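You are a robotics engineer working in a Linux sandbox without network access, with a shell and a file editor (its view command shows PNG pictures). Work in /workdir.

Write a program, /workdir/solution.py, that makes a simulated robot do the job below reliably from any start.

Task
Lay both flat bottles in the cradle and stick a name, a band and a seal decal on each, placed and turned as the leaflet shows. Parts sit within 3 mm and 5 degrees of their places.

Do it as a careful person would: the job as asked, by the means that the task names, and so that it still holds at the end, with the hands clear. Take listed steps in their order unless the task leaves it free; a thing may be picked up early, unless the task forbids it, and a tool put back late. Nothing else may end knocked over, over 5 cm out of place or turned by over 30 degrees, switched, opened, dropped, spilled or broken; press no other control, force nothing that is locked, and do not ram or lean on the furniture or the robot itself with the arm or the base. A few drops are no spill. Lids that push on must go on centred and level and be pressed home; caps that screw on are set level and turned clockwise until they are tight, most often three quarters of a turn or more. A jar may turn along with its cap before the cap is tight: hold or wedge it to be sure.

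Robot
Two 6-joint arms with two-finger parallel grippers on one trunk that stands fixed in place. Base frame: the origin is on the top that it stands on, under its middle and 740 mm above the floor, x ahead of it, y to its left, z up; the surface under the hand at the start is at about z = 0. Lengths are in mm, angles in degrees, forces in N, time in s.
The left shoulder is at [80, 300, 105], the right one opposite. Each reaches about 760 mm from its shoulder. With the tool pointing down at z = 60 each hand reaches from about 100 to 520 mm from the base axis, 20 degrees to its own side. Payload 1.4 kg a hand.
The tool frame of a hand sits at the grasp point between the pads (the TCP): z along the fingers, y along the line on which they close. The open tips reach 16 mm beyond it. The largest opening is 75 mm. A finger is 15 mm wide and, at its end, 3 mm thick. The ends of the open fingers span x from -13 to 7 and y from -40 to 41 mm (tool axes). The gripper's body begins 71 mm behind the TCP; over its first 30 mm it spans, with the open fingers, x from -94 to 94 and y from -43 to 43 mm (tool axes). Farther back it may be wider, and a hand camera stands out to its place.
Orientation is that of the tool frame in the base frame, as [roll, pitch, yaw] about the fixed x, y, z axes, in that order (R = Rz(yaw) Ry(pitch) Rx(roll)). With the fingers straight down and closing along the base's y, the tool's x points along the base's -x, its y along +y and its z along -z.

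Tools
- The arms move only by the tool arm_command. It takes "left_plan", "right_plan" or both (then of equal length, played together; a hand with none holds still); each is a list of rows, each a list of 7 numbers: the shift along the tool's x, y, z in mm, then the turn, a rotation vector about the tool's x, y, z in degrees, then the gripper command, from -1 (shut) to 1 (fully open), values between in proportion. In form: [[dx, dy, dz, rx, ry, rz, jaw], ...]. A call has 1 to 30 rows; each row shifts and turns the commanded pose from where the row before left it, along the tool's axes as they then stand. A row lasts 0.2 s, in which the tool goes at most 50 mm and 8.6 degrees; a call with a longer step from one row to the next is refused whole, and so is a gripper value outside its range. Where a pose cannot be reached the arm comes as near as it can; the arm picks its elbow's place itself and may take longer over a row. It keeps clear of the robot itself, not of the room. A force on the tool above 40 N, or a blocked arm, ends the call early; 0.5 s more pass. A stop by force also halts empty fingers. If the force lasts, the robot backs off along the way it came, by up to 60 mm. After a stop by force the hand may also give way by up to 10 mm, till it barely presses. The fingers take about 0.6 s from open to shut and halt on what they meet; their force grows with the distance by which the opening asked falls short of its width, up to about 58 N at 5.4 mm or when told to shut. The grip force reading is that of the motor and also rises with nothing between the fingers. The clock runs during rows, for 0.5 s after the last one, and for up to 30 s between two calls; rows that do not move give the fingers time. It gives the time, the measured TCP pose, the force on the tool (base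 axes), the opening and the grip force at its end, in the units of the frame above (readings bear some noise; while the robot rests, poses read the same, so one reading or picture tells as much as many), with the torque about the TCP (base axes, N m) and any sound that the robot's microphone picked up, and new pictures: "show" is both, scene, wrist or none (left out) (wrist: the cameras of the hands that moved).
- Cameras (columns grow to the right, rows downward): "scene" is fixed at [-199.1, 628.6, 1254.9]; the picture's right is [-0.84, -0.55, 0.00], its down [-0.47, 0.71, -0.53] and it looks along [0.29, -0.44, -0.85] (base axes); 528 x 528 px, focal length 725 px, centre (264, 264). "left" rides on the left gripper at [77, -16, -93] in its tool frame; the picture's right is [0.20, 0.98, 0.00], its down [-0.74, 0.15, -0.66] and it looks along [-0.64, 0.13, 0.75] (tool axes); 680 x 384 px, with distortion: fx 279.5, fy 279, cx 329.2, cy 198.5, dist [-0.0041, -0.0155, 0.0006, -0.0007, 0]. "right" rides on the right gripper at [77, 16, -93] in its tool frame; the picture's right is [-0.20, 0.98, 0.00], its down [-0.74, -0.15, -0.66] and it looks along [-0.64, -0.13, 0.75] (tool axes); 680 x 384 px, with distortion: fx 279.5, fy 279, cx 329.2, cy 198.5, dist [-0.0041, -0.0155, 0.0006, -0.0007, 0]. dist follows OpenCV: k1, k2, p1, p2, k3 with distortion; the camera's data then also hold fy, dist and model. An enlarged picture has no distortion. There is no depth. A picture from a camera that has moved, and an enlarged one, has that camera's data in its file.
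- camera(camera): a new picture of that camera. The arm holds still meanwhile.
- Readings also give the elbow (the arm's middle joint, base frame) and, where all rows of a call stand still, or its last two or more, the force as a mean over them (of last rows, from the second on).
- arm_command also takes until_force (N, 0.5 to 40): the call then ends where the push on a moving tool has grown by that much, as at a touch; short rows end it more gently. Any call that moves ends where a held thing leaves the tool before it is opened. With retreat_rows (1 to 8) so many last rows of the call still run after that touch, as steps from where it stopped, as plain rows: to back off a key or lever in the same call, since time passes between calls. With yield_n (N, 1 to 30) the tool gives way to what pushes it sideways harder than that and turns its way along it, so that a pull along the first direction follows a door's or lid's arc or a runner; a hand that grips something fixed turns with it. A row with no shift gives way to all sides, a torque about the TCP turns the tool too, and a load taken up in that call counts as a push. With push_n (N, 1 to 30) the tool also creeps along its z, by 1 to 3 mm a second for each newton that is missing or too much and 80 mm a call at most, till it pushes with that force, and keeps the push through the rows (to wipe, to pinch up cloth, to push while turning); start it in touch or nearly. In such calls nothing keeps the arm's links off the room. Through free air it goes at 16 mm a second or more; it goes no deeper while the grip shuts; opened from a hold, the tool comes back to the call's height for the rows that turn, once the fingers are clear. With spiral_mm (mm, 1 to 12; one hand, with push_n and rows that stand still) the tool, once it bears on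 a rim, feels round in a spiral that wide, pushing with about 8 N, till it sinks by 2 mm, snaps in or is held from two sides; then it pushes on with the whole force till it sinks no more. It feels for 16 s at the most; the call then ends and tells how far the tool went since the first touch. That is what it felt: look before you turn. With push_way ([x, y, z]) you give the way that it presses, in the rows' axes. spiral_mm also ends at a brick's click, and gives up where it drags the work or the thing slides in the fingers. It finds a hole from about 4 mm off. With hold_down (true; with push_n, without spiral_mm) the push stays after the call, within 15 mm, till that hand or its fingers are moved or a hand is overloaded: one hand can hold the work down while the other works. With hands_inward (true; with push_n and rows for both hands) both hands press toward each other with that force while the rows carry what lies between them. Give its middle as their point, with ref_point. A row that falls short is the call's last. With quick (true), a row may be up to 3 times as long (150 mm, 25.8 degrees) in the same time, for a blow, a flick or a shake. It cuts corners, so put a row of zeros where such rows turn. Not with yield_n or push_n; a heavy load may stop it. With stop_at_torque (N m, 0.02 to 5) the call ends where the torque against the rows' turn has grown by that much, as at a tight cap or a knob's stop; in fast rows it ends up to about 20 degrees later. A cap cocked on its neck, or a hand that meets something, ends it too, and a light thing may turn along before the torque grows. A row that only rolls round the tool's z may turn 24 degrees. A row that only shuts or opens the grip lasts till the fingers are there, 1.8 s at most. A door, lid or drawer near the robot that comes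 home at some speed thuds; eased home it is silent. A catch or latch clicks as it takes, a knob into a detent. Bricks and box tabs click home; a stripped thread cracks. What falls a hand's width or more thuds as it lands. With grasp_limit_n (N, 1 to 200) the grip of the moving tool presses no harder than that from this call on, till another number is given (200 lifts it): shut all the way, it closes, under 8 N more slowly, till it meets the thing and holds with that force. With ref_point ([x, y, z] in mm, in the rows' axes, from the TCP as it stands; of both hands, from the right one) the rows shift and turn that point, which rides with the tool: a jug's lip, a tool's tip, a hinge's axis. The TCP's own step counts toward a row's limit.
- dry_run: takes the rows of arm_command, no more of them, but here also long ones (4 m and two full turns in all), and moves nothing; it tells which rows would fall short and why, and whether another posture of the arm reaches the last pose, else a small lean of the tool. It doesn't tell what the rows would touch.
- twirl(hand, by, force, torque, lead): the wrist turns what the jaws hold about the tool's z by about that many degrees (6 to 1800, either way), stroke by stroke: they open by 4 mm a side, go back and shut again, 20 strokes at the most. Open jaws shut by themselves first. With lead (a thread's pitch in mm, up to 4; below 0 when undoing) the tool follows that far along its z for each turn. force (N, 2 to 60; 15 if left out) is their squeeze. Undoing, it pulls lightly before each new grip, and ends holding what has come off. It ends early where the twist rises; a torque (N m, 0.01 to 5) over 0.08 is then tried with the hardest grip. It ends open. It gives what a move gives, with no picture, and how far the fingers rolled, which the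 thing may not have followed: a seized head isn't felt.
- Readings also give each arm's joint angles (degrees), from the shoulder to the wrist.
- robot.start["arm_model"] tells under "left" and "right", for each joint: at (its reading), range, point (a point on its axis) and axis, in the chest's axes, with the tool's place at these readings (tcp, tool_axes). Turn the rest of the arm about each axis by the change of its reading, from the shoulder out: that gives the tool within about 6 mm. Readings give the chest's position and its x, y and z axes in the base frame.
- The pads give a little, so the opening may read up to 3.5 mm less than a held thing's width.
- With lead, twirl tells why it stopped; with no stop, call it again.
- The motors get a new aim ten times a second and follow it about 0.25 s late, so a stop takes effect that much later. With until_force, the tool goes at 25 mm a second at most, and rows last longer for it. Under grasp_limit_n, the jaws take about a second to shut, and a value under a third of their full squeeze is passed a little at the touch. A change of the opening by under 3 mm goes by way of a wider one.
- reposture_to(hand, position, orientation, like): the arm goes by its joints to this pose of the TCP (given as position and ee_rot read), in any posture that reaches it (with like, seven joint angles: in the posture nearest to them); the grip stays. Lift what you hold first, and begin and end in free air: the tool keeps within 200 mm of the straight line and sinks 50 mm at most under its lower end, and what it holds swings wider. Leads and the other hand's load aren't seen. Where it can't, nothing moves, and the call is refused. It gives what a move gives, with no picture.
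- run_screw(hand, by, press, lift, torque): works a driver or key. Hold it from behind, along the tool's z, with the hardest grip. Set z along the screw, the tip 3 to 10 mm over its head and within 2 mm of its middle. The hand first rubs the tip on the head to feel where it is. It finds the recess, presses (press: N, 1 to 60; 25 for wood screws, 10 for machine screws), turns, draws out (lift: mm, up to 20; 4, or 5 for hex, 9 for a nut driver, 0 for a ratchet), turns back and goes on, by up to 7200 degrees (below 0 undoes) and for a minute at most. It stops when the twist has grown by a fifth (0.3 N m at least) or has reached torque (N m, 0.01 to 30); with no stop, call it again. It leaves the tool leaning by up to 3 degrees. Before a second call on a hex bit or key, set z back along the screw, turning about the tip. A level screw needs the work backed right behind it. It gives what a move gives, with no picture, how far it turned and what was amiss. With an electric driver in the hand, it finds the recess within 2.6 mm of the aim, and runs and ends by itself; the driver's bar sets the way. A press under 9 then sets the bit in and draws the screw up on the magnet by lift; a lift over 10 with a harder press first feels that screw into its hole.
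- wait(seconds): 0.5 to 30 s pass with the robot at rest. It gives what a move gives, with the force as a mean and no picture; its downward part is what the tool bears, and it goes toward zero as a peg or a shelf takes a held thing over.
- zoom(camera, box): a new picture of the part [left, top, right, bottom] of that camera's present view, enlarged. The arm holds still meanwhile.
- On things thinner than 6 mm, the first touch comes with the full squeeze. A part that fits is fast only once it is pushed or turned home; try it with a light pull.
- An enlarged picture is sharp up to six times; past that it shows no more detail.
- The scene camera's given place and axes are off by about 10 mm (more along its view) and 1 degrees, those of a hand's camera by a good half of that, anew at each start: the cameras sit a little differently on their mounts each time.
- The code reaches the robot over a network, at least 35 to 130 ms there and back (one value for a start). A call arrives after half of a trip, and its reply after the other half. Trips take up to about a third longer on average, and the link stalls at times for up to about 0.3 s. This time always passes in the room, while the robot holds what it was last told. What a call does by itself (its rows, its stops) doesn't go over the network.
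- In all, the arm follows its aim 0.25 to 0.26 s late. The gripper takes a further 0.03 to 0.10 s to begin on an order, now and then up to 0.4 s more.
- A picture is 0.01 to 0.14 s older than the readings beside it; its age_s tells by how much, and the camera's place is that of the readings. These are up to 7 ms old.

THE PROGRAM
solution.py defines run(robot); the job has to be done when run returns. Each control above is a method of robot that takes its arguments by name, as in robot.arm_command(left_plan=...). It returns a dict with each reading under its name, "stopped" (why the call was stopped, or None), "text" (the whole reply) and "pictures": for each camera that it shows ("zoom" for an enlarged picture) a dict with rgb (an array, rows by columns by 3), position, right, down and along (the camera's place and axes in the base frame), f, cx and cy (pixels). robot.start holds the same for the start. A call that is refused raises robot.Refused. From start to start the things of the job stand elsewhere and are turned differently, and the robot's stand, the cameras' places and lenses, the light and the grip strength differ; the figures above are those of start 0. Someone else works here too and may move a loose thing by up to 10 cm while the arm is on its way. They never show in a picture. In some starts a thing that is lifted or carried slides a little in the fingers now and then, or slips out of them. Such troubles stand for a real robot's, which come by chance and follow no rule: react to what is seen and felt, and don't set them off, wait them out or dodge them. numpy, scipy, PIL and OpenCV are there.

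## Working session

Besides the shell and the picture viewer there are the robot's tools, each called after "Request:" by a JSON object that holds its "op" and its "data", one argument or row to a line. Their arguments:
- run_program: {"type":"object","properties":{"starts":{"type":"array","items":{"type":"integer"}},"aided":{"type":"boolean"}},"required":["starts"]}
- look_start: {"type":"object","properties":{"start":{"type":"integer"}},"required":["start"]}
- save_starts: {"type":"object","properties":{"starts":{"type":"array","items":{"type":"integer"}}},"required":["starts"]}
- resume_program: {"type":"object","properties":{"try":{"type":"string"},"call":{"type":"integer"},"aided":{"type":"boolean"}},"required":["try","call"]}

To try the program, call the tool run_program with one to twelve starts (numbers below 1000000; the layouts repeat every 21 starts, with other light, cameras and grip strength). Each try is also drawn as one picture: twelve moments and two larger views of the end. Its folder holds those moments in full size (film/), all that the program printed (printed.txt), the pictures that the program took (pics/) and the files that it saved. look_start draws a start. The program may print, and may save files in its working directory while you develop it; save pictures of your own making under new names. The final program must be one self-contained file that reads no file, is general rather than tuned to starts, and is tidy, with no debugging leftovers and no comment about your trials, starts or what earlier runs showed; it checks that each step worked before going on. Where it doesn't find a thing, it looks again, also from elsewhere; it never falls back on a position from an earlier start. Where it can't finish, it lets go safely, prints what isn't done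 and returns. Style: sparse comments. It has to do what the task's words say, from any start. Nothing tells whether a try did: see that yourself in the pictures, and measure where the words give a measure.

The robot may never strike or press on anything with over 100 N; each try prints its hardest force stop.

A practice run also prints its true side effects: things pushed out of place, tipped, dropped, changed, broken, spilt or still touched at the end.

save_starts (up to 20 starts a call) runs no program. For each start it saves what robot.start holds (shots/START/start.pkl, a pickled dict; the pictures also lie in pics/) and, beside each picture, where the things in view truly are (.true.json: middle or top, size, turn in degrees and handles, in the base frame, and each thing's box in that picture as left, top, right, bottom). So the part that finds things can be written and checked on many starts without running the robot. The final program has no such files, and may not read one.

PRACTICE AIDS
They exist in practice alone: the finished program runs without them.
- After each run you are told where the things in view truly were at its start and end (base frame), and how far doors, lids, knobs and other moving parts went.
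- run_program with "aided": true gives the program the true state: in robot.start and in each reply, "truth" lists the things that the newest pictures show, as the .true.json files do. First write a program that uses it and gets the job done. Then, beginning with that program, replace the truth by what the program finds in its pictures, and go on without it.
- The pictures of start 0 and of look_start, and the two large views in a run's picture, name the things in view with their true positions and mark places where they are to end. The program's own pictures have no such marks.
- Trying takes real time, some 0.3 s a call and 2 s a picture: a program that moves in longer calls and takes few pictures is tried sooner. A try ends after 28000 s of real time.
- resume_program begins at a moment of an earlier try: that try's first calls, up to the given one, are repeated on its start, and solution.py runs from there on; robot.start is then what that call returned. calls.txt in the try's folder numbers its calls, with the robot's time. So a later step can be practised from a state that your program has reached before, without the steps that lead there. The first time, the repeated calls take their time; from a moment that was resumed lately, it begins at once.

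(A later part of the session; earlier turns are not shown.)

```bash
cd /workdir && cat dev/move.py dev/eyes.py dev/scout.py
```

```text
# ---------------------------------------------------------------- moving the arms

TIP = np.array([-1.0, 0.0, 16.0])
DROOP = np.array([0.0, -0.06, -0.1, -0.02, 0.0, 0.0])
STIFFNESS = np.array([80.0, 80.0, 80.0, 10.0, 10.0, 10.0])  # N m per radian
JOINT_SETS = [list(c) for n in (1, 2, 3, 4, 6) for c in itertools.combinations(range(6), n)]


class Trouble(Exception):
    pass


def read_pose(reply, hand):
    R = Rotation.from_euler("xyz", reply[hand + "_ee_rot"], degrees=True).as_matrix()
    return pose(R, reply[hand + "_position"])


def read_joints(reply, hand):
    q = np.delete(np.array(reply[hand + "_joint angles"], float), 2)
    solved = inverse(hand, read_pose(reply, hand))
    return q if solved is None or np.abs(solved - q).max() > 0.5 else (q + solved) / 2


def slack(hand, q):
    """How far each joint trails its command."""
    return (0.23, 0.21, 0.2, 0.55, 0.48, 0.34) + (0, 0.066, 0.06, 0, 0, 0) * np.abs(gravity_torque(hand, q))


def tip_error(now, goal):
    turn = untwist(pose(goal[:3, :3] @ now[:3, :3].T))[3:]
    return np.r_[apply(goal, TIP) - apply(now, TIP), turn]


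def bearing(hand, q, newtons):
    """The command under which the fingertips press straight down where they stand."""
    sink = np.array([tip_error(forward(hand, q + e * 0.01), forward(hand, q))[2] * 100 for e in np.eye(6)])
    give = np.degrees(np.degrees(sink * newtons / 1000) / STIFFNESS)
    return np.clip(q + give + np.tanh(give / 0.3) * slack(hand, q), LIMITS[:, 0] + 0.3, LIMITS[:, 1] - 0.3)


def shifted(T, x=0.0, y=0.0, z=0.0):
    return pose(None, (x, y, z)) @ T


class Arms:
    """Keeps track of both arms' commands and brings the tools to true poses."""

    def __init__(self, robot):
        self.robot, self.reply = robot, robot.start
        self.cmd = {h: self.q(h) for h in SIDE}
        self.gap = {h: self.opening(h) for h in SIDE}
        self.adrift = set(SIDE)
        self.lens = {h: View(robot.start["pictures"][h]) for h in SIDE}
        self.belief = Belief({h: inv(read_pose(self.reply, h)) @ self.lens[h].told for h in SIDE})

    def q(self, h):
        return read_joints(self.reply, h)

    def opening(self, h):
        return self.reply[h + "_finger_gap"]

    def stance(self, h):
        return Stance(h, self.q(h), self.cmd[h] - self.q(h), self.opening(h))

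    def tool(self, h):
        return self.belief.tool(self.stance(h))

    def rows(self, h, start, plan, gaps):
        """Rows as the robot rounds them, and the command that they truly lead to."""
        aim, rows = forward(h, start), []
        for q, gap in zip(plan, gaps):
            v = untwist(inv(aim) @ forward(h, q))
            v = np.r_[v[:3].round(1), v[3:].round(2)]
            aim = aim @ twist(v)
            rows.append([*map(float, v), float(min(1.0, gap / 37.5 - 1))])
        end = inverse(h, aim)
        return rows, plan[-1] if end is None or np.abs(end - plan[-1]).max() > 0.5 else end

    def divided(self, h, a, b, mm):
        """Joint commands from a to b, in steps that fit into a row."""
        for n in itertools.count(int(np.abs(b - a).max() / 8) + 1):
            qs = [a + (b - a) * k / n for k in range(1, n + 1)]
            steps = np.array(self.rows(h, a, qs, [0] * n)[0])
            if np.linalg.norm(steps[:, :3], axis=1).max() < mm and np.linalg.norm(steps[:, 3:6], axis=1).max() < 8.2:
                return qs

    def send(self, h, way, gaps=None, mm=35.0, **options):
        """Plays joint commands, at least one row for each; tells whether the arm went through with them."""
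        legs = zip([self.cmd[h], *way], way, [self.gap[h]] * len(way) if gaps is None else gaps)
        plan, gaps = zip(*[(q, gap) for a, b, gap in legs for q in self.divided(h, a, b, mm)])
        before, done = self.q(h), True
        for k in range(0, len(plan), 30):
            rows, self.cmd[h] = self.rows(h, self.cmd[h], plan[k:k + 30], gaps[k:k + 30])
            self.reply = self.robot.arm_command(**{h + "_plan": rows}, **options)
            self.gap[h] = gaps[k + len(rows) - 1]
            if self.reply["stopped"] or "out of reach" in self.reply["text"]:
                note("stopped:", self.reply["stopped"] or self.reply["text"].split("out of reach")[-1][40:150].replace("\n", " "))
                self.cmd[h], done = self.q(h), False
                self.adrift.add(h)
                break
        self.belief.moved(h, np.abs(self.q(h) - before).max())
        return done

    def grip(self, h, gap, **options):
        self.send(h, [self.cmd[h]], [gap], **options)

    def resync(self, h):
        """Rows are relative, so stops and rounding lead the command astray; this sets it anew as an absolute pose."""
        T = forward(h, self.cmd[h])
        position, angles = T[:3, 3].round(), Rotation.from_matrix(T[:3, :3]).as_euler("xyz", degrees=True).round(1)
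        q = inverse(h, pose(Rotation.from_euler("xyz", angles, degrees=True).as_matrix(), position))
        if q is None:
            return
        try:
            self.reply = self.robot.reposture_to(hand=h, position=position.tolist(), orientation=angles.tolist(),
                                                 like=np.insert(q, 2, 0).tolist())
            self.cmd[h] = q
            self.adrift.discard(h)
        except self.robot.Refused:
            pass

    def follow(self, h, way, mm=35.0):
        """Goes along a path that is straight in the joints."""
        done = self.send(h, way[1:] + way[-1:], mm=mm)
        if done and h in self.adrift:
            self.resync(h)
        return done

    def glide(self, h, targets, mm=5.0, gaps=None, **options):
        """Goes in straight lines through true poses, each joint led by its slack. Gaps: one for each pose."""
        A, at, cmd, plan = self.tool(h), self.q(h), self.cmd[h], []
        for T in targets:
            v = untwist(inv(A) @ T)
            n = 1 if gaps else int(max(np.linalg.norm(v[:3]) / mm, np.linalg.norm(v[3:]) / 4)) + 1
            for k in range(1, n + 1):
                q = self.belief.joints(h, A @ twist(v * k / n), cmd - at)
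                if joint_room(q) < 0.3 or np.abs(q - at).max() > 25:
                    raise Trouble("a pose is out of reach")
                moving = np.abs(q - at) > 0.15
                cmd = np.where(moving, q + np.sign(q - at) * slack(h, q) + DROOP, cmd)
                at = np.where(moving, q, at)
                plan.append(np.clip(cmd, LIMITS[:, 0] + 0.3, LIMITS[:, 1] - 0.3))
            A = T
        if gaps:
            return self.send(h, plan + plan[-1:], [self.gap[h], *gaps], **options)
        return self.send(h, plan + plan[-1:], **options)

    def settle(self, h, T, tol=0.9, tries=8, care=(1, 1, 1)):
        """Nudges as few joints as will do, since each one moves in small jerks. Gives the tip's distance.

        Care: how much a miss counts along each of the tool's axes."""
        weight = np.diag([1, 1, 1, 0.55, 0.55, 0.55])
        weight[:3, :3] = np.diag(care) @ T[:3, :3].T
        for left in range(tries, -1, -1):
            miss = weight @ tip_error(self.tool(h), T)
            off = np.linalg.norm(miss[:3])
            note("    try", miss.round(1))
            if not left or off > 15 or (off < tol and np.linalg.norm(miss[3:]) < 0.85 / min(care)):
                note("  settle", tries - left, miss.round(1))
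                return off
            q, best = self.q(h), (np.inf, None)
            J = np.array([weight @ tip_error(forward(h, q), forward(h, q + e * 0.01)) * 100 for e in np.eye(6)]).T
            for joints in JOINT_SETS:
                A, step = J[:, joints], np.zeros(6)
                step[joints] = np.linalg.solve(A.T @ A + 0.05 * np.eye(len(joints)), A.T @ miss)
                cost = np.sum((J @ step - miss) ** 2) + 0.13 ** 2 * np.sum(A ** 2)
                if cost < best[0] and np.abs(step[joints]).min() > 0.12 and joint_room(q + step) > 1.1:
                    best = cost, step
            if best[1] is None:
                return off
            step, lag, play = best[1], self.cmd[h] - q - DROOP, slack(h, q)
            lead = np.maximum(play, np.sign(step) * lag - 0.5 * np.abs(step)) * np.sign(step)
            cmd = q + DROOP + np.where(step != 0, step + lead, np.clip(lag, -0.6 * play, 0.6 * play))
            if not self.send(h, [cmd, cmd]):
                return off

    def bear(self, h, newtons):
        """Presses the fingertips down. Gives the force felt."""
        q = self.q(h)
        give = bearing(h, q, newtons) - q
        n = int(np.abs(give).max() / 2) + 3
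        self.send(h, [q + give * min(k / n, 1) for k in range(1, n + 4)])
        note("  bear", self.reply[h + "_ft_force"], tip_error(forward(h, q), forward(h, self.q(h))).round(1))
        return self.reply[h + "_ft_force"][2]

    def ease(self, h):
        q, give = self.q(h), self.cmd[h] - self.q(h)
        n = int(np.abs(give).max() / 2) + 3
        self.send(h, [q + give * k / n for k in range(n - 1, -1, -1)])
        if h in self.adrift:
            self.resync(h)

    def reach(self, h, T, mm=5.0, tol=0.9, tries=8):
        if not self.glide(h, [T], mm):
            raise Trouble("the %s arm was stopped" % h)
        return self.settle(h, T, tol, tries)


# ---------------------------------------------------------------- looking

class Eyes(Arms):
    """Finds the things and keeps the belief up to date."""

    def __init__(self, robot):
        super().__init__(robot)
        self.slots = {(kind, side): (side, flat_pose(*d.on_feeder, 0, LINER_Z + 0.3))
                      for kind, d in DECALS.items() for side in SIDE}
        self.holding, self.leaflet, self.rng = {}, None, np.random.default_rng(0)

    def things(self, h=None):
        return [k for k in THINGS + [("held", h)] if k in self.belief.known]

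    def solids(self, key):
        if key == CRADLE:
            return cradle_solids([side for side in SIDE if not self.belief.rest.get(("bottle", side))])
        if key[0] == "feeder":
            return feeder_solids(key, self.stock(key[1]))
        return [Solid(key, BOTTLE, "red", 18, 16 if key[0] == "bottle" and self.belief.rest[key] else -1)]

    def stock(self, side):
        return [(kind, T) for (kind, _), (feeder, T) in self.slots.items() if feeder == side]

    def seat(self, side):
        return self.belief.thing(CRADLE) @ pose(None, (SEAT_X, SIDE[side] * BED_Y, SEAT_Z))

    def body(self, h):
        return arm_balls(h, self.q(h), hand_balls(h, self.opening(h)))

    def shoot(self, h, points=None):
        """A picture from a hand's camera; an enlarged one of the points, if there are any."""
        if points is None:
            picture = self.robot.camera(camera=h)["pictures"][h]
        else:
            lens = self.lens[h]
            uv = lens.pixel(apply(inv(self.tool(h) @ self.belief.mount(h)), points))
            size = lens.size * np.clip((np.ptp(uv, axis=0) / lens.size).max(), 0.25, 0.9)
            corner = np.clip((uv.min(0) + uv.max(0) - size) / 2, 0, lens.size - size)
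            picture = self.robot.zoom(camera=h, box=[int(v) for v in (*corner, *(corner + size))])["pictures"]["zoom"]
        view = View(picture, self.stance(h))
        view.balls = np.r_[MAST, self.body(OTHER[h]), self.body(h)[:12]]
        return self.prepare(view)

    def prepare(self, view):
        h = view.stance.hand
        view.mask = finger_mask(view, self.belief.mount(h), view.stance.gap)
        view.screens = [(key, b) for key in self.things(h) for b in screens_of(key)]
        return view

    def accept(self, fit):
        self.belief.x, self.belief.P = fit.x, fit.P

    def find_fingers(self, views):
        """The camera's place on the hand, from the fingers' outline against the brighter backgrounds."""
        h, view = views[0].stance.hand, copy.copy(views[0])
        grey = np.sort([v.rgb.mean(2) for v in views], 0)[-2].astype(np.float32)
        view.maps = {"dark": -cv2.GaussianBlur(np.minimum(grey, np.median(grey[:190])), (0, 0), 0.6)}
        fit = self.belief.fit(view, finger_solids(h, view.stance.gap))
        good, tried = fit.hits.get(("fingers", h), (0, 1))
        note("fingers", h, good, tried, fit.x[self.belief.at[h, "mount"]])
        if good > 0.7 * tried:
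            self.accept(fit)
        return good > 0.7 * tried

    def update(self, view, keys=None):
        """Fits the known things to a picture. Gives those that were confirmed and those that were missed."""
        keys, missed = self.things(view.stance.hand) if keys is None else keys, set()
        for key in keys:
            self.belief.loosen(key, 0.04)
        while keys:
            fit = self.belief.fit(view, [s for key in keys for s in self.solids(key)])
            share = {key: good / tried for key, (good, tried) in fit.hits.items() if tried >= 12}
            note("  fit", {k: v.tolist() for k, v in fit.hits.items()}, round(fit.surprise, 1))
            if not share:
                break
            worst = min(share, key=share.get)
            if share[worst] > 0.3 and fit.surprise < 45:
                if sum(good for good, _ in fit.hits.values()) < 25:
                    break
                self.accept(fit)
                return {key for key, (good, tried) in fit.hits.items() if good >= max(25, tried / 2)}, missed
            keys = [key for key in share if key != worst]
            missed.add(worst)
        return set(), missed

    def region(self, key):
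        x, y = PLAN[..., 0], PLAN[..., 1]
        region = (x > 40) & (x < 460)
        if key != CRADLE:
            middle = self.belief.thing(CRADLE)[1, 3] if CRADLE in self.belief.known else 0.0
            region &= SIDE[key[1]] * (y - middle) > 20
        for other in self.things():
            if other != key and other[0] == key[0]:
                region &= np.linalg.norm(PLAN - self.belief.thing(other)[:2, 3], axis=2) > 70
        return region

    def guesses(self, view, key):
        """Places (x, y, yaw, level) where a thing may be, going by the colours in a picture."""
        z, parts = pattern(key[0], self.stock(key[-1]))
        plan = plan_view(view, self.belief.camera(view), z)
        yaws = range(-180, 180, 5) if key[0] == "feeder" and len(parts) > 2 else range(-90, 90, 5)
        score, (x, y, yaw) = best_match([plan], parts, yaws, self.region(key))
        places = [(x, y, yaw, 0.0)] if score > 0.55 else []
        if key[0] == "bottle" and places:
            places.append((*((x, y) - 26 * rot("z", yaw)[:2, 0]), wrap(yaw + 180), 0.0))
        if key[0] == "bottle" and CRADLE in self.belief.known:
            seat = self.seat(key[1])
            places.append((*seat[:2, 3], yaw_of(seat), SEAT_Z))
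        return places

    def detect(self, view, key):
        """Looks for a thing anywhere in the picture, and takes it into the belief if its edges bear that out."""
        before, best = self.belief, (0.55, self.belief)
        view.screens = [s for s in view.screens if s[0] != key]
        for *place, level in self.guesses(view, key):
            self.belief = copy.deepcopy(before)
            self.belief.set(key, (3.5, 3.5, 2.5), place)
            self.belief.rest[key] = level
            if not level:
                self.belief.attach(view, key)
            fit = self.belief.fit(view, self.solids(key))
            good, tried = fit.hits.get(key, (0, 1))
            share = good / tried - 0.06 * (key[0] == "bottle" and abs(place[2]) > 90)
            note("  detect", key, np.array(place), level, good, tried, fit.x[self.belief.at[key]])
            if good >= 40 and share > best[0]:
                self.accept(fit)
                best = share, self.belief
        self.belief = best[1]
        self.prepare(view)

    def find_leaflet(self, views):
        z, parts = pattern("leaflet")
        plans = [plan_view(v, self.belief.camera(v), z) for v in views]
        score, place = best_match(plans, parts, range(-30, 31, 3), PLAN[..., 0] > 300)
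        note("leaflet", round(score, 2), place)
        self.leaflet = flat_pose(*place) if score > 0.4 else None


# ---------------------------------------------------------------- going about and looking round

def area(x, y, a=130, b=130):
    return patch(flat_pose(x, y, 0), a, b)


class Scout(Planner):
    """Moves the arms through the room, one at a time, and finds the things."""

    def travel(self, h, goal, alone=True):
        if alone:
            self.park(OTHER[h])
        if h in self.adrift:
            self.cmd[h] = self.q(h)
        for margin in (22.0, 12.0):
            way = self.space(h).path(self.cmd[h], goal, margin)
            if way is not None:
                if not self.follow(h, way):
                    raise Trouble("the %s arm was stopped on its way" % h)
                return
        raise Trouble("there is no free way for the %s arm" % h)

    def travel_to(self, h, T, alone=True):
        q = self.belief.joints(h, T)
        if joint_room(q) < 0.5:
            raise Trouble("a pose is out of reach")
        self.travel(h, q, alone)
        self.resync(h)

    def park(self, h):
        if np.abs(self.q(h) - PARK).max() > 5:
            self.travel(h, PARK, False)

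    def look_at(self, points, dist, hands=SIDE, steep=50, away=()):
        options = [self.viewpoint(h, points, dist, steep, away) for h in hands]
        _, h, q = min(options, key=lambda o: o[0] + 15 * (np.abs(self.q(o[1]) - PARK).max() < 5))
        if q is None:
            raise Trouble("there is no place to look from")
        self.travel(h, q)
        return self.shoot(h)

    def scan(self, view, keys=THINGS):
        self.update(self.prepare(view))
        for key in keys:
            if key not in self.belief.known:
                self.detect(view, key)

    def replay(self, views):
        for view in views:
            self.belief.moved(view.stance.hand, 90)
            self.scan(view)

    def survey(self):
        for h in SIDE:
            self.follow(h, [self.cmd[h], np.array([self.cmd[h][0], -12, 93, 83, 90, 0])])
            self.park(h)
        views = {}
        for h, s in SIDE.items():
            areas = [area(160, 470 * s, 110, 70), area(280, 380 * s), area(250, 200 * s), area(230, 30 * s, 150)]
            views[h] = [self.look_at(points, 330, [h]) for points in areas]
            while not self.find_fingers(views[h]):
                if len(views[h]) > 7:
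                    raise Trouble("the %s fingers can't be made out" % h)
                views[h].append(self.look_at(area(280, self.rng.uniform(100, 450) * s, 60, 60), 260, [h]))
            self.replay(views[h][::-1])
        self.find_leaflet(views["left"] + views["right"])
        for key in THINGS:
            if key not in self.belief.known:
                self.search(key)
        for h in ("right", "left"):
            places = []
            for _ in range(2):
                views[h].append(self.look_at(self.extent(CRADLE), 230, [h], away=places))
                self.update(views[h][-1])
                places.append(views[h][-1].told[:3, 3])
        self.belief.doubt(0.08)
        for h in ("right", "left"):
            self.find_fingers(views[h])
            self.replay(views[h])

    def search(self, key, near=None):
        self.belief.forget(key)
        s = SIDE.get(key[-1], 0)
        areas = [area(270, 350 * s), area(160, 470 * s, 110, 90), area(240, 180 * s), area(340, 480 * s), area(200, 40 * s)]
        places = []
        for points in ([] if near is None else [area(*near)]) + areas * 2:
            view = self.look_at(points, 330, away=places)
            self.scan(view, [key])
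            if key in self.belief.known:
                return view
            places.append(view.told[:3, 3])
        raise Trouble("the %s can't be found" % " ".join(key[::-1]))

    def locate(self, key, hands=SIDE, away=()):
        """Takes a close look at a thing, and looks for it anew if it isn't where it was."""
        for _ in range(3):
            if key not in self.belief.known:
                self.search(key)
            view = self.look_at(self.extent(key), 200, hands, 40, away)
            if self.confirm(view, key):
                return view
            away = [*away, view.told[:3, 3]]
            if key not in self.belief.known:
                self.search(key, self.belief.thing(key)[:2, 3])
        raise Trouble("the %s can't be made out" % " ".join(key[::-1]))

    def confirm(self, view, key):
        found, missed = self.update(view)
        if key in missed and key != CRADLE:
            self.belief.forget(key)
            self.detect(view, key)
        return key in found

    def expect(self, h, key):
        """A look on the way to a thing. A thing that has moved ends the step; a poor view of it doesn't."""
        view, before = self.shoot(h), self.belief.thing(key)
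        if key in self.update(view)[1]:
            self.detect(view, key)
            if np.any(np.array(apart(before, self.belief.thing(key))) > 5):
                raise Trouble("the %s has moved" % key[0])
            return False
        return True
```

```bash
cd /workdir && cat dev/plan.py dev/bottles.py
```

```text
# ---------------------------------------------------------------- choosing grips

Pinch = namedtuple("Pinch", "hand flip skew pick lay")
Grasp = namedtuple("Grasp", "hand flip lean along")
PARK = np.array([-50, -15, 85, 70, 90, 0.0])
HOVER, DEPTH, BITE = 42.0, 7.0, 13.5
FINGER_EDGES = np.array([(x, y, z) for z in range(16, -36, -6) for y in (0, 2 + (16 - z) * 0.17)
                         for x in (6, -7 - (16 - z) * 0.6 - max(-6 - z, 0) * 0.3)])


def patch(T, a, b, z=30.0):
    return apply(T, [(i * a, j * b, z) for i in np.linspace(-1, 1, 5) for j in np.linspace(-1, 1, 5)])


def parked_balls(hand):
    return arm_balls(hand, PARK, hand_balls(hand, 75))


def finger_points(gap):
    return np.concatenate([(FINGER_EDGES + (0, gap / 2, 0)) * (1, s, 1) for s in (1, -1)])


def pinch_pose(frame, pinch, pitch, x, z, gap):
    """Tool pose with the lower finger's tip at (x, z) of a frame whose x runs along the decal, away from the hand."""
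    R = rot("y", pitch) @ np.array([[0, 0, 1], [1, 0, 0], [0, 1, 0]]) @ rot("y", pinch.skew) @ rot("z", 180 * pinch.flip)
    return frame @ pose(R, (x, 0, z) + rot("y", pitch)[:, 2] * gap / 2 - R @ TIP)


def fold_frame(T, kind):
    """From a decal's middle to the line along which its pinched flap folds up."""
    return T @ pose(None, (DECALS[kind].flap - DECALS[kind].length / 2, 0, 0))


def ray(pitch):
    return np.array([-math.cos(math.radians(pitch)), math.sin(math.radians(pitch))])


def pinch_depth(kind, pitch, skew):
    """Opening for the scoop, and how far the flap's end reaches past the middle of the fingertips."""
    flap, (back, up), corner = DECALS[kind].flap, ray(pitch), 6 * abs(math.sin(math.radians(skew)))
    depth = min(DEPTH, flap - 3.5 - corner, (-2 * flap * math.sin(math.radians(pitch - 10)) * back - 2) / up - corner)
    return ((depth + corner) * up + 2) / -back, depth


def scoop_path(kind, pitch, skew):
    """Openings, and places of the lower fingertip from behind the flap's end until the flap is ready to be pinched.

    The jaws shut in bites, each from the last place, since one long stroke would shove the decal along. They meet
    a little above the fold, so that they lift it instead of driving it into the liner."""
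    flap, (least, depth) = DECALS[kind].flap, pinch_depth(kind, pitch, skew)
    bites, cos = math.ceil(least / BITE), -ray(pitch)[0]
    gaps = np.linspace(min(bites * BITE, least + 3.5 / cos), 0, bites + 1)
    raised = max(pitch - math.degrees(math.asin(min((gaps[-2] / 2 - 1.2) / flap, 1))), 8)
    way = [flap * ray(raised * t) - depth * ray(pitch) for t in np.linspace(0, 1, 4)]
    way[0] -= (2.5, 0.6 * (gaps[0] - least) * cos)
    return gaps, [way[0] - (4, 0), *way]


def fold_path(kind, pitch, stand, drag=6.0):
    """Places of the fingertips from where the held decal lies flat up to where only its far end touches.

    From the third on, the decal is too steep for its glue to take, and its far end lies up to `drag` farther on."""
    third, way = DECALS[kind].flap, [stand * ray(pitch)]
    for far, share in zip((0, *np.linspace(18, pitch, 4)), (0, 0, 0.25, 0.6, 1)):
        way.append((2 * third + share * drag, 0) + third * (ray(far) + ray((pitch + 2 * far) / 3)) + way[0])
    return way


def dab_pose(place, R, spot, z=0.0):
    """The shut fingertips' lowest part stands over a spot of a decal."""
    tips = np.r_[FINGER[:4], FINGER[:4] * (1, -1, 1)] @ R.T
    lowest = tips[tips[:, 2] < tips[:, 2].min() + 1].mean(0)
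    return pose(R, apply(place, (*spot, z)) - lowest)


def standoff(T):
    return shifted(T @ pose(None, (0, 0, -40)), z=12)


def skim_height(pitch, skew):
    """Height of the lower fingertip's inner edge as the finger just clears a surface."""
    back, up = ray(pitch)
    return 0.3 - 2 * back + 6 * abs(math.sin(math.radians(skew))) * up


class Planner(Eyes):
    """Knows the room and chooses how to hold things."""

    def boxes(self, without=None):
        thing, here, out = self.belief.thing, np.eye(4), []
        out.append(box(here, (480, -700, 0), (700, 700, 72)))
        if self.leaflet is None:
            out.append(box(pose(rot("y", 27), (345, 0, 0)), (0, -420, -20), (100, 420, 300)))
        else:
            out.append(box(self.leaflet @ pose(rot("y", 27)), (0, -214, -20), (100, 214, 300)))
        if any(key not in self.belief.known and key != without for key in THINGS):
            out.append(box(here, (60, -600, 0), (480, 600, 78)))
        for key in self.things():
            if key == CRADLE:
                out.append(box(thing(key), (-96, -112, 0), (92, 112, BED_Z)))
                out.append(box(thing(key), (138, -60, 0), (162, 60, 56)))
                out += [box(thing(key), (x0, -112, 0), (x1, 112, 44)) for x0, x1 in ((-93, -62), (30, 80))]
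            elif key == without:
                continue
            elif key[0] == "feeder":
                out.append(box(thing(key), (FEEDER_EDGE, -66, 0), (41, 66, LINER_Z)))
                out += [box(self.on_feeder(decal), (-DECALS[decal[0]].length / 2, -11, -1), (0, 11, 0.5))
                        for decal, (side, _) in self.slots.items() if side == key[1] and decal != without]
            else:
                out.append(box(thing(key), (-87, -29, 0), (87, 29, BOTTLE_TOP)))
        return out

    def space(self, h, gap=None, without=None, other=None):
        tool = hand_balls(h, self.gap[h] if gap is None else gap)
        if h in self.holding:
            tool, without = np.r_[self.holding[h][1], tool], self.holding[h][0]
        other = self.body(OTHER[h]) + (0, 0, 0, 15) if other is None else other
        B = self.belief
        return Space(h, self.boxes(without), other, tool, B.base(h, B.x), B.bias(self.stance(h), B.x))

    def on_feeder(self, decal):
        side, T = self.slots[decal]
        return self.belief.thing(("feeder", side)) @ T

    def on_bottle(self, decal):
        d = DECALS[decal[0]]
        return self.belief.thing(("bottle", decal[1])) @ flat_pose(d.along, 0, d.turn, BOTTLE_TOP + 0.15)

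    def strain(self, h, steps, without=None, other=None):
        """How awkward the worst of some (pose, gap) is for the arm: 0 if easy, None if out of the question."""
        other, worst, spaces = parked_balls(OTHER[h]) if other is None else other, 0.0, {}
        qs = [self.belief.joints(h, T) for T, _ in steps]
        if min(map(joint_room, qs)) < 1.8:
            return None
        for q, (T, gap) in zip(qs, steps):
            if gap not in spaces:
                spaces[gap] = self.space(h, gap, without, other)
            room, robot = spaces[gap].room_gaps(q)[:-N_TIP].min(), spaces[gap].robot_gaps(q).min()
            fingers = spaces[gap].distance(apply(T, finger_points(gap))).min()
            if room < 6 or robot < 11 or fingers < 0.4:
                return None
            worst = max(worst, max(20 - room, 0) + max(28 - robot, 0) + 2 * max(8 - joint_room(q), 0))
        return worst

    def best_pitch(self, decal, pinch, place, picking, limit=np.inf):
        """The least awkward pitch at which to take a decal from a place or to lay it there, and its cost."""
        kind, best = decal[0], (limit, None)
        for pitch in sorted(range(30, DECALS[kind].steepest + 1 if picking else 91, 5), key=lambda p: abs(p - 48)):
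            price, (gap, depth) = 0.02 * (pitch - 48) ** 2, pinch_depth(kind, pitch, pinch.skew)
            flap = DECALS[kind].flap
            stand = flap - pinch_depth(kind, 50, pinch.skew)[1]
            flat = stand * ray(pitch)
            if picking:
                way = scoop_path(kind, pitch, pinch.skew)[1]
                tips = [(tip, gap) for tip in (way[0] + 22 * ray(pitch), way[0], way[1], way[-1])]
                tips += [(flat, 0), (flat + (0, DECALS[kind].length * 0.8), 0)]
                price += 4 * max(6 - depth - 3 * abs(math.sin(math.radians(pinch.skew))), 0) ** 2
                price += 15 * (pitch == DECALS[kind].steepest)
            else:
                skim = (-flap - 4, skim_height(pitch, pinch.skew))
                tips = [(flat, 0), (fold_path(kind, pitch, stand)[-1] + (0, 20), 0), (skim, 12)]
            if price < best[0] and (depth > 1 or not picking):
                steps = [(pinch_pose(fold_frame(place, kind), pinch, pitch, *tip, gap), gap) for tip, gap in tips]
                strain = self.strain(pinch.hand, steps, decal)
                if strain is not None and price + strain < best[0]:
                    best = price + strain, pitch
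        return best

    def supposing(self, key, T, question, *arguments):
        """The answer to a question if a thing stood at T."""
        i = self.belief.at[key]
        kept, self.belief.x[i] = self.belief.x[i], (*T[:2, 3], yaw_of(T))
        answer = question(*arguments)
        self.belief.x[i] = kept
        return answer

    def ways_to_lay(self, decal):
        """Pinches that would do at the bottle with the decal's feeder out of the way, and the least they cost."""
        options, feeder = [], ("feeder", self.slots[decal][0])
        for h, flip, skew in itertools.product(SIDE, (0, 1), range(-45, 46, 15)):
            pinch, extra = Pinch(h, flip, skew, 0, 0), 0.35 * abs(skew) + 3 * (h != decal[1])
            cost, pitch = self.supposing(feeder, flat_pose(-999, 0, 0), self.best_pitch, decal, pinch,
                                         self.on_bottle(decal), False)
            if pitch is not None:
                options.append((cost + extra, extra, pinch))
        return sorted(options)

    def choose_pinch(self, decal, lays, limit=np.inf):
        best = (limit, None)
        for least, extra, pinch in lays:
            cost, pick = self.best_pitch(decal, pinch, self.on_feeder(decal), True, best[0] - least)
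            if pick is not None:
                more, lay = self.best_pitch(decal, pinch, self.on_bottle(decal), False, best[0] - cost - extra)
                if lay is not None:
                    best = cost + more + extra, pinch._replace(pick=pick, lay=lay)
        return best

    def grasp_pose(self, bottle, grasp):
        R = rot("y", 180 + grasp.lean) @ rot("z", 180 * grasp.flip)
        return bottle @ pose(R, (grasp.along, 0, 22.5))

    def grasp_strain(self, key, bottle, grasp):
        T = self.grasp_pose(bottle, grasp)
        return self.strain(grasp.hand, [(T, 75), (shifted(T, z=HOVER), 75)], key)

    def choose_grasp(self, key, goal, failed):
        options = []
        for h, flip, lean, along in itertools.product(SIDE, (0, 1), range(-36, 37, 9), (-10, -30, 8, -45, 16)):
            grasp = Grasp(h, flip, lean, along)
            cost = 0.25 * abs(lean) + 0.5 * abs(along + 10) + 4 * flip + 3 * (h != key[1])
            cost += sum(max(0, 12 - abs(g.lean - lean) / 3 - abs(g.along - along) / 3) for g in failed if g[:2] == grasp[:2])
            for place in (self.belief.thing(key), goal):
                strain = self.grasp_strain(key, place, grasp)
                if strain is None:
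                    break
                cost += strain
            else:
                options.append((cost, grasp))
        if not options:
            raise Trouble("no grasp fits")
        note("grasp", min(options))
        return min(options)[1]

    def viewpoint(self, h, points, dist, steep=50, away=(), busy=()):
        """Joints from which the hand's camera has the points in sight, if possible not from the places `away`.

        The other arm is parked or else `busy`, filling these sets of balls in turn; the picture is due at the first."""
        mount, lens, middle, options = self.belief.mount(h), self.lens[h], points.mean(0), []
        mask, now, rng = finger_mask(lens, mount, self.gap[h], 4), self.q(h), self.rng
        for _ in range(6000 if busy else 3000):
            tilt, far = rng.uniform(0, steep), rng.uniform(0.85, 1.5 if busy else 1.3)
            D = rot("z", rng.uniform(0, 360)) @ rot("y", 180 - tilt)
            R = D @ rot("z", rng.uniform(0, 360)) @ rot("x", rng.uniform(-25, 8)) @ rot("y", rng.uniform(-22, 22))
            C = pose(R, middle - D[:, 2] * far * dist)
            q = inverse(h, C @ inv(mount))
            if joint_room(q) > 4:
                uv = lens.pixel(apply(inv(C), points))
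                seen = lens.inside(uv, 12) & (sample(mask, uv) < 0.5)
                if busy:
                    seen &= ~behind_balls(points - C[:3, 3], busy[0] - (*C[:3, 3], 0))
                crowd = sum(max(0.0, 1 - np.linalg.norm(C[:3, 3] - p) / (0.6 * dist)) for p in away)
                effort = 0.7 * tilt + 0.1 * np.abs(q - now).max() + 40 * abs(far - 1) + 80 * crowd
                options.append(((400 if busy else 150) * (1 - seen.mean()) + effort, C))
        space = self.space(h, other=np.concatenate(busy) + (0, 0, 0, 22) if busy else parked_balls(OTHER[h]))
        for cost, C in sorted(options, key=lambda o: o[0]):
            q = self.belief.joints(h, C @ inv(mount))
            if joint_room(q) > 3 and space.clearance(q) > 24:
                return cost, h, q
        return np.inf, h, None

    def lookout(self, decal, h, poses, away):
        """Joints from which the free hand sees the bottle and the decal's far part while hand h lays it."""
        d, tool = DECALS[decal[0]], hand_balls(h, 6)
        busy = [arm_balls(h, self.belief.joints(h, T), tool) for T in poses]
        part = patch(self.on_bottle(decal) @ pose(None, (d.flap / 2 + 4, 0, 0)), d.flap - 4, 11, 0)
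        return self.viewpoint(OTHER[h], np.r_[part, part, self.extent(("bottle", decal[1]))], 200, 55, away, busy)

    def extent(self, key):
        size = {"cradle": (85, 100, BED_Z), "feeder": (55, 66, LINER_Z), "bottle": (92, 34, BOTTLE_TOP)}[key[0]]
        return patch(self.belief.thing(key), *size)


# ---------------------------------------------------------------- the bottles

BOTTLE_BALLS = np.array([(x, y, 17, 19) for x in range(-72, 60, 22) for y in (-13, 13)] + [(75, 0, 17, 16)], float)


class Loader(Scout):
    """Lays the bottles in the cradle."""

    def seat_error(self, side):
        D = inv(self.seat(side)) @ self.belief.thing(("bottle", side))
        return np.r_[D[:3, 3], yaw_of(D)]

    def seated(self, side, slack=1.0):
        self.locate(("bottle", side))
        note("seat error", side, self.seat_error(side))
        return (np.abs(self.seat_error(side)) < np.array([2, 2, 1, 2]) * slack).all()

    def load(self, side, slack=0.9):
        """Brings a bottle to its seat; one that only lies too far forward in its bed is pushed home."""
        key, failed = ("bottle", side), []
        for attempt in range(7):
            try:
                if self.seated(side, slack + attempt / 15):
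                    return True
                grasp, source = self.choose_grasp(key, self.seat(side), failed), self.belief.thing(key)
                bedded = (np.abs(self.seat_error(side) - (7, 0, 0, 0)) < (10, 3, 1, 3)).all()
                try:
                    self.take_bottle(key, grasp)
                    if not bedded:
                        self.carry(grasp.hand, lambda: self.seat(side), self.check_hold)
                    self.set_down(key, grasp.hand, self.seat(side))
                except Trouble as trouble:
                    note("TROUBLE", trouble)
                    failed.append(grasp)
                    if grasp.hand in self.holding and self.opening(grasp.hand) > 50:
                        self.carry(grasp.hand, lambda: source, lambda h: None)
                        self.set_down(key, grasp.hand, source)
                    raise
            except Trouble as trouble:
                note("TROUBLE", trouble)
                self.free_hands()
        raise Trouble("it won't lie in the cradle")

    def take_bottle(self, key, grasp):
        h, held = grasp.hand, ("held", grasp.hand)

        def goal(z=0.0):
            return shifted(self.grasp_pose(self.belief.thing(key), grasp), z=z)

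        self.park(OTHER[h])
        self.grip(h, 75)
        self.travel_to(h, goal(HOVER))
        for height in (HOVER, HOVER, 0):
            self.reach(h, goal(height), 6, 1.5, 3)
            if not self.confirm(self.shoot(h), key):
                raise Trouble("the bottle isn't where it was")
        if self.reach(h, goal(), 4, 1.5, 4) > 4:
            raise Trouble("the hand doesn't get down to the bottle")
        self.grip(h, 0, grasp_limit_n=200)
        if not 52 < self.opening(h) < 61:
            raise Trouble("the bottle wasn't grasped")
        seen, aimed = inv(self.tool(h)) @ self.belief.thing(key), inv(self.grasp_pose(np.eye(4), grasp))
        x, _, z = (inv(aimed) @ seen)[:3, 3]
        self.belief.rest[held] = aimed @ pose(None, (x, 0, z))
        self.belief.set(held, (1.5, 0.4, 1.5, 0.6, 1.5, 0.6))
        self.belief.rest[key] = 0.0
        self.belief.forget(key)
        self.holding[h] = key, placed(self.belief.thing(held), BOTTLE_BALLS)

    def check_hold(self, h):
        """Looks where the bottle sits in the fingers, and where the hand is."""
        view, held = self.shoot(h), ("held", h)
        for slide in (0.5, 4, 10):
            if self.opening(h) < 50:
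                break
            self.belief.loosen(held, (slide, 0.05, slide, 0.05, slide, 0.05))
            if held in self.update(view)[0]:
                note("held", self.belief.x[self.belief.at[held]])
                self.holding[h][1][:] = placed(self.belief.thing(held), BOTTLE_BALLS)
                return
        raise Trouble("the bottle isn't held as it should be")

    def carry(self, h, place, check):
        """Lifts the held bottle and brings it to just above a place."""
        def goal(x, z):
            return place() @ pose(None, (x, 0, z)) @ inv(self.belief.thing(("held", h)))

        if not self.glide(h, [shifted(self.tool(h), z=HOVER)], 8):
            raise Trouble("the bottle couldn't be lifted")
        check(h)
        self.travel_to(h, goal(3, HOVER))
        for x, z, tol in ((3, HOVER - 10, 2), (3, 22, 0.9), (1, 3, 0.9)):
            check(h)
            self.reach(h, goal(x, z), 4, tol, 5)
        check(h)

    def set_down(self, key, h, place):
        """Lowers the held bottle, draws it back against the stop at its heel, and lets go."""
        B, held = self.belief, ("held", h)
        self.reach(h, place @ inv(B.thing(held)), 2, 0.8, 5)
        self.glide(h, [place @ pose(None, (-1.5, 0, 0)) @ inv(B.thing(held))], 1)
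        T = self.tool(h) @ B.thing(held)
        self.grip(h, 75)
        del self.holding[h]
        B.forget(held)
        B.set(key, (1.5, 1.5, 1), (T[0, 3], T[1, 3], yaw_of(T)))
        B.rest[key] = float(place[2, 3])
        self.glide(h, [shifted(self.tool(h), z=HOVER)], 8)

    def free_hands(self):
        """Rises from wherever a step has failed; only a decal is kept hold of."""
        for h in SIDE:
            if h in self.holding and self.holding[h][0][0] == "bottle":
                self.grip(h, 75)
                del self.holding[h]
                self.belief.forget(("held", h))
            for _ in range(6):
                if self.space(h).clearance(self.q(h)) > 15:
                    break
                try:
                    self.glide(h, [shifted(self.tool(h), z=12)], 6)
                except Trouble:
                    break
```

```bash
cd /workdir && cat dev/feeders.py
```

```text
# ---------------------------------------------------------------- the feeders

Hold = namedtuple("Hold", "hand end tilt")
Push = namedtuple("Push", "hand spot")
HOLDS = [Hold(h, end, tilt) for tilt in (55, 65, 45) for h in SIDE for end in (1, -1)]
FEEDER_FOOT = np.array([(x, y, 0) for x in np.linspace(-25, 39, 5) for y in np.linspace(-65, 65, 9)])
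FEEDER_BRIM = np.array([(-62, y, 0) for y in (-45, -20, 5, 30, 55)] + [(-41, -66, 0), (-41, 66, 0)])
POSTS = np.array([(0, 0, 0, 45), (60, 300, 0, 55), (60, -300, 0, 55)])
# spots on a feeder's plain walls, their x pointing into it
WALL_SPOTS = [flat_pose(39.5, y, 180, 22) for y in (-50, 50)] + [
    flat_pose(x, 65 * end, -90 * end, 22) for x in (-12, 7) for end in (1, -1)]
MOST_LAG = np.array([6, 6, 6, 22, 22, 14])


def hold_pose(feeder, hold, out=0.0, back=0.0):
    """The fingers reach round one end of a feeder's body, under the plate that juts out over it."""
    depth, tilt = 34 - 0.3 * hold.tilt, math.radians(hold.tilt)
    height = min(40, 65 - (depth + 1) * math.tan(tilt) - 7 / math.cos(tilt))
    R = rot("z", -90 * hold.end) @ rot("y", 90 + hold.tilt) @ rot("z", 180)
    return feeder @ pose(R, (7, hold.end * (65 - depth + out), height) - R @ (TIP + (0, 0, back)))


def astray(T, home):
    """How far a thing is from its home, as a share of what still counts as in its place."""
    return max(np.divide(apart(T, home), (50, 30)))


def stages(start, goal):
    n = int(max(np.divide(apart(start, goal), (15, 8)))) + 1
    return [between(start, goal, k / n) for k in range(n + 1)]


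def pushed(start, spot, slant, mm, radius=65.0):
    """Places through which a feeder goes as a fingertip pushes it at a spot, at a slant to the wall."""
    places, way = [start], spot[:3, :3] @ rot("z", slant)[:, 0]
    turn = np.cross(spot[:3, 3] - (7, 0, 0), way)[2] / radius ** 2
    for _ in range(int(mm / 8)):
        places.append(places[-1] @ flat_pose(*8 * way[:2], math.degrees(8 * turn)))
    return places


class Mover(Loader):
    """Slides a feeder to where its decals are in reach, and back again."""

    def __init__(self, robot):
        super().__init__(robot)
        self.homes, self.failed = {}, []

    def floor_gap(self, key, T):
        """How far a feeder at T keeps from all else on the table."""
        thing = self.belief.thing
        plots = [(thing(CRADLE), (-96, -112), (92, 112)), (thing(CRADLE), (135, -73), (165, 73))]
        plots += [(thing(CRADLE), (x - 13, -136), (x + 13, 136)) for x in (-60, 60)]
        plots += [(flat_pose(60, 300 * s, 0), (-40, -102), (40, 102)) for s in (1, -1)]
        plots.append((flat_pose(345, 0, 0), (0, -420), (300, 420)) if self.leaflet is None
                     else (self.leaflet, (-10, -218), (300, 218)))
        sizes = {"feeder": ((-62, -66), (41, 66)), "bottle": ((-87, -29), (87, 29))}
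        plots += [(thing(other), *sizes[other[0]]) for other in self.things() if other not in (key, CRADLE)]
        gaps = [ball_gaps(np.c_[apply(T, FEEDER_BRIM), FEEDER_BRIM[:, 2]], POSTS).min()]
        for frame, low, high in plots:
            p = apply(inv(frame) @ T, FEEDER_FOOT)[:, :2]
            gaps.append(np.linalg.norm(np.maximum(np.maximum(low - p, p - high), 0), axis=1).min())
        return min(gaps)

    def free_way(self, key, places):
        need = np.clip(self.floor_gap(key, places[0]) - 3, 0.5, 6)
        return all(self.floor_gap(key, T) > need for T in places[:0:-1])

    def choose_hold(self, key, places, limit=12.0):
        """The least awkward hold in which a hand can take a feeder through the places, and its cost."""
        best = (limit, None)
        for hold in HOLDS:
            steps = [(hold_pose(T, hold, *off), 75) for T in places for off in ((0, 0), (10, 40))]
            strain = self.strain(hold.hand, steps, key) if best[0] > 0 and self.failed.count((key, hold)) < 2 else None
            if strain is not None and strain < best[0]:
                best = strain, hold
        return best

    def lead(self, h, T, tries):
        """Drives a loaded arm to a true pose by leading it the more the farther it stays behind."""
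        for _ in range(tries):
            q, miss = self.q(h), tip_error(self.tool(h), T)
            note("   lead", miss.round(1), (self.cmd[h] - q).round(1), self.reply[h + "_ft_force"])
            if np.linalg.norm(miss[:3]) < 4 and abs(miss[5]) < 3:
                break
            lag = np.clip(self.cmd[h] - q + np.clip(self.belief.joints(h, T) - q, -5, 5), -MOST_LAG, MOST_LAG)
            if not self.follow(h, [self.cmd[h], np.clip(q + lag, LIMITS[:, 0] + 1, LIMITS[:, 1] - 1)], 6):
                raise Trouble("the feeder doesn't slide")

    def close_in(self, h, key, gap, poses):
        """Goes through tool poses given in a feeder's frame, with a look before each."""
        self.park(OTHER[h])
        self.grip(h, gap)
        self.travel_to(h, self.belief.thing(key) @ poses[0])
        if not self.expect(h, key):
            raise Trouble("the feeder can't be made out")
        self.reach(h, self.belief.thing(key) @ poses[0], 4, 1.5, 3)
        for k in range(1, len(poses)):
            feeder = self.belief.thing(key)
            try:
                self.expect(h, key)
                if self.reach(h, self.belief.thing(key) @ poses[k], 4, 1.5, 3) > 5:
                    raise Trouble("the hand doesn't get to the feeder")
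            except Trouble:
                self.glide(h, [feeder @ T for T in poses[k - 1::-1]], 5)
                raise
        self.homes.setdefault(key, self.belief.thing(key))

    def convey(self, h, key, places, grip, flex, lift):
        """The arm bends under the load, so the hand is led on beyond each place by `flex`."""
        way = (places[-1] @ grip - places[0] @ grip)[:3, 3]
        ahead = way * flex / max(np.linalg.norm(way), 10) + (0, 0, lift)
        try:
            for T in places[1:]:
                self.lead(h, shifted(T @ grip, *ahead), 5 if T is places[-1] else 2)
        finally:
            self.ease(h)
            T = self.tool(h) @ inv(grip)
            self.belief.set(key, (5, 5, 5), (*T[:2, 3], yaw_of(T)))
            note("  conveyed", self.belief.x[self.belief.at[key]], truth(self, "feeder"))

    def drag(self, key, hold, goal):
        h, poses = hold.hand, [hold_pose(np.eye(4), hold, *off) for off in ((10, 40), (10, 0), (0, 0))]
        self.close_in(h, key, 75, poses)
        try:
            self.grip(h, 0, grasp_limit_n=200)
            if not 60 < self.opening(h) < 71:
                raise Trouble("the feeder wasn't grasped")
            start = self.belief.thing(key)
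            self.convey(h, key, stages(start, goal), inv(start) @ self.tool(h), 4, 3)
        finally:
            self.grip(h, 75)
            self.glide(h, [self.tool(h) @ inv(poses[2]) @ T for T in poses[1::-1]], 5)

    def nudge(self, key, push, places, poses):
        h, start = push.hand, self.belief.thing(key)
        self.close_in(h, key, 0, poses[:2])
        try:
            places = [self.belief.thing(key) @ inv(start) @ T for T in places]
            self.convey(h, key, places, poses[2], 11 + 7 * self.failed.count((key, push)), 0)
        finally:
            self.glide(h, [self.tool(h) @ inv(poses[2]) @ T for T in poses[1::-1]], 5)

    def slide(self, step, key, how, *arguments):
        """Drags or pushes a feeder, finds it anew, and notes the ways that don't move it."""
        before = self.belief.thing(key)
        try:
            step(key, how, *arguments)
        except Trouble as trouble:
            note("TROUBLE", trouble)
            self.free_hands()
        view = self.look_at(self.extent(key), 240, steep=40)
        self.belief.forget(key)
        self.scan(view, [key])
        self.locate(key)
        note("slid", how, np.array(apart(before, self.belief.thing(key))), self.belief.x[self.belief.at[key]], truth(self, "feeder"))
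        if sum(apart(before, self.belief.thing(key))) < 7:
            self.failed.append((key, how))

    def choose_touch(self, key, spot, places):
        """A hand, and its poses in the feeder's frame on the way to pushing at a spot."""
        options = []
        for h, roll, tilt in itertools.product(SIDE, (0, 90, -90, 45, -45), (14, 22)):
            R = rot("y", 180 - tilt) @ rot("z", 180 + roll)
            poses = [spot @ pose(R, off - R @ TIP) for off in ((-26, 0, 62), (-12, 0, 0), (-4, 0, 0))]
            strains = [self.supposing(key, T, self.strain, h, [(T @ P, 0) for P in poses[:2]]) for T in places]
            if None not in strains and max(strains) < 14:
                options.append((max(strains), len(options), h, poses))
        return min(options)[2:] if options else None

    def choose_push(self, key):
        """How to push a feeder that stands too near an arm's foot toward where that arm can get hold of it."""
        start, hold = self.belief.thing(key), Hold(key[1], SIDE[key[1]], 65)
        space, plans = self.space(hold.hand, 75, key, parked_balls(OTHER[hold.hand])), []
        spots = [n for n, spot in enumerate(WALL_SPOTS) if self.choose_touch(key, spot, [start])
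                 and sum(self.failed.count((key, Push(h, n))) for h in SIDE) < 3]

        def elbow_room(T):
            qs = [self.belief.joints(hold.hand, hold_pose(T, hold, *off)) for off in ((0, 0), (10, 40))]
            return min([32] + [space.robot_gaps(q).min() if joint_room(q) > -60 else -99 for q in qs])

        def pushes(T):
            ways = [(n, pushed(T, WALL_SPOTS[n], slant, mm)) for n in spots for slant in (-25, 0, 25) for mm in (16, 32)]
            return [(n, places) for n, places in ways if self.free_way(key, places)]

        for n, places in pushes(start):
            ends = [elbow_room(more[-1]) - len(more) - 3 for _, more in pushes(places[-1])]
            plans.append((max(ends + [elbow_room(places[-1])]) - len(places), n, places))
        for gain, n, places in sorted(plans, key=lambda p: -p[0]):
            touch = gain > elbow_room(start) - 5 and self.choose_touch(key, WALL_SPOTS[n], places[-1:] + [start])
            if touch:
                note("nudge", touch[0], WALL_SPOTS[n][:2, 3], gain, elbow_room(start), places[-1][:2, 3], yaw_of(places[-1]))
                return Push(touch[0], n), places, touch[1]
        raise Trouble("no hand can get at the feeder")

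    def effort(self, lays, limit):
        """What it costs to take the decals from their feeder to the bottle; infinite beyond the limit."""
        total = sum(ways[0][0] for ways in lays.values())
        for decal, ways in lays.items():
            cost, pinch = self.choose_pinch(decal, ways, limit - total + ways[0][0])
            if pinch is None:
                return np.inf
            total += cost - ways[0][0]
        return total

    def better_place(self, key, lays, limit):
        start, goals, best = self.belief.thing(key), [], (limit, None, None)
        for x, y, yaw in itertools.product(range(210, 345, 20), range(-75, 76, 25), range(-36, 37, 12)):
            goal = flat_pose(x, start[1, 3] + y, yaw)
            goals.append((np.dot(apart(start, goal), (0.08, 0.12)), goal))
        for price, goal in sorted(goals, key=lambda g: g[0]):
            places = stages(start, goal)
            if self.floor_gap(key, goal) > 12:
                cost = price + self.supposing(key, goal, self.effort, lays, best[0] - price)
                if cost < best[0] and self.free_way(key, places):
                    hold = self.choose_hold(key, [start, between(start, goal, 0.5), goal])[1]
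                    misses = [shifted(goal, x, y) for x in (-10, 10) for y in (-10, 10)]
                    cost += 0.6 * self.choose_hold(key, misses, 50)[0] if hold else np.inf
                    if cost < best[0]:
                        best = cost, hold, goal
        note("better place", best[0], best[1], best[2] is not None and (best[2][:2, 3], yaw_of(best[2])))
        return best[1:]

    def present(self, side):
        """Slides a feeder to a better place if its decals are out of reach or hard to get at."""
        key = ("feeder", side)
        lays = {decal: self.ways_to_lay(decal) for decal, (feeder, _) in self.slots.items() if feeder == side}
        if not all(lays.values()):
            raise Trouble("no hand can reach the bottle")
        self.locate(key)
        for _ in range(10):
            effort = self.effort(lays, 300)
            note("effort", side, effort, self.belief.x[self.belief.at[key]])
            if self.choose_hold(key, [self.belief.thing(key)], 4)[1]:
                hold, goal = self.better_place(key, lays, min(effort - 30, 250))
                if hold is None:
                    return
                self.slide(self.drag, key, hold, goal)
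            elif effort == np.inf:
                self.slide(self.nudge, key, *self.choose_push(key))
            else:
                return

    def put_back(self, key):
        """Slides a feeder back to where it stood, or as near to that as a hand can hold it. Tells if it is near."""
        home = self.homes[key]
        goals = [shifted(home @ flat_pose(0, 0, turn), x, y) for x in range(-30, 31, 6) for y in range(-30, 31, 10)
                 for turn in range(-20, 21, 5)]
        goals.sort(key=lambda T: astray(T, home) + 0.01 * sum(apart(T, home)))
        self.locate(key)
        for left in range(5, -1, -1):
            start = self.belief.thing(key)
            note("astray", key, astray(start, home))
            if astray(start, home) < 0.3 or not left:
                break
            least = self.choose_hold(key, [start], 50)[0]
            for limit, goal in itertools.product((4, 16) if astray(start, home) > 0.7 else (4,), goals):
                if astray(goal, home) < min(astray(start, home) - 0.15, 0.7):
                    hold = self.choose_hold(key, [start, between(start, goal, 0.5), goal], least + limit)[1]
                    if hold and self.free_way(key, stages(start, goal)):
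                        self.slide(self.drag, key, hold, goal)
                        break
            else:
                break
        return astray(start, home) < 0.9
```

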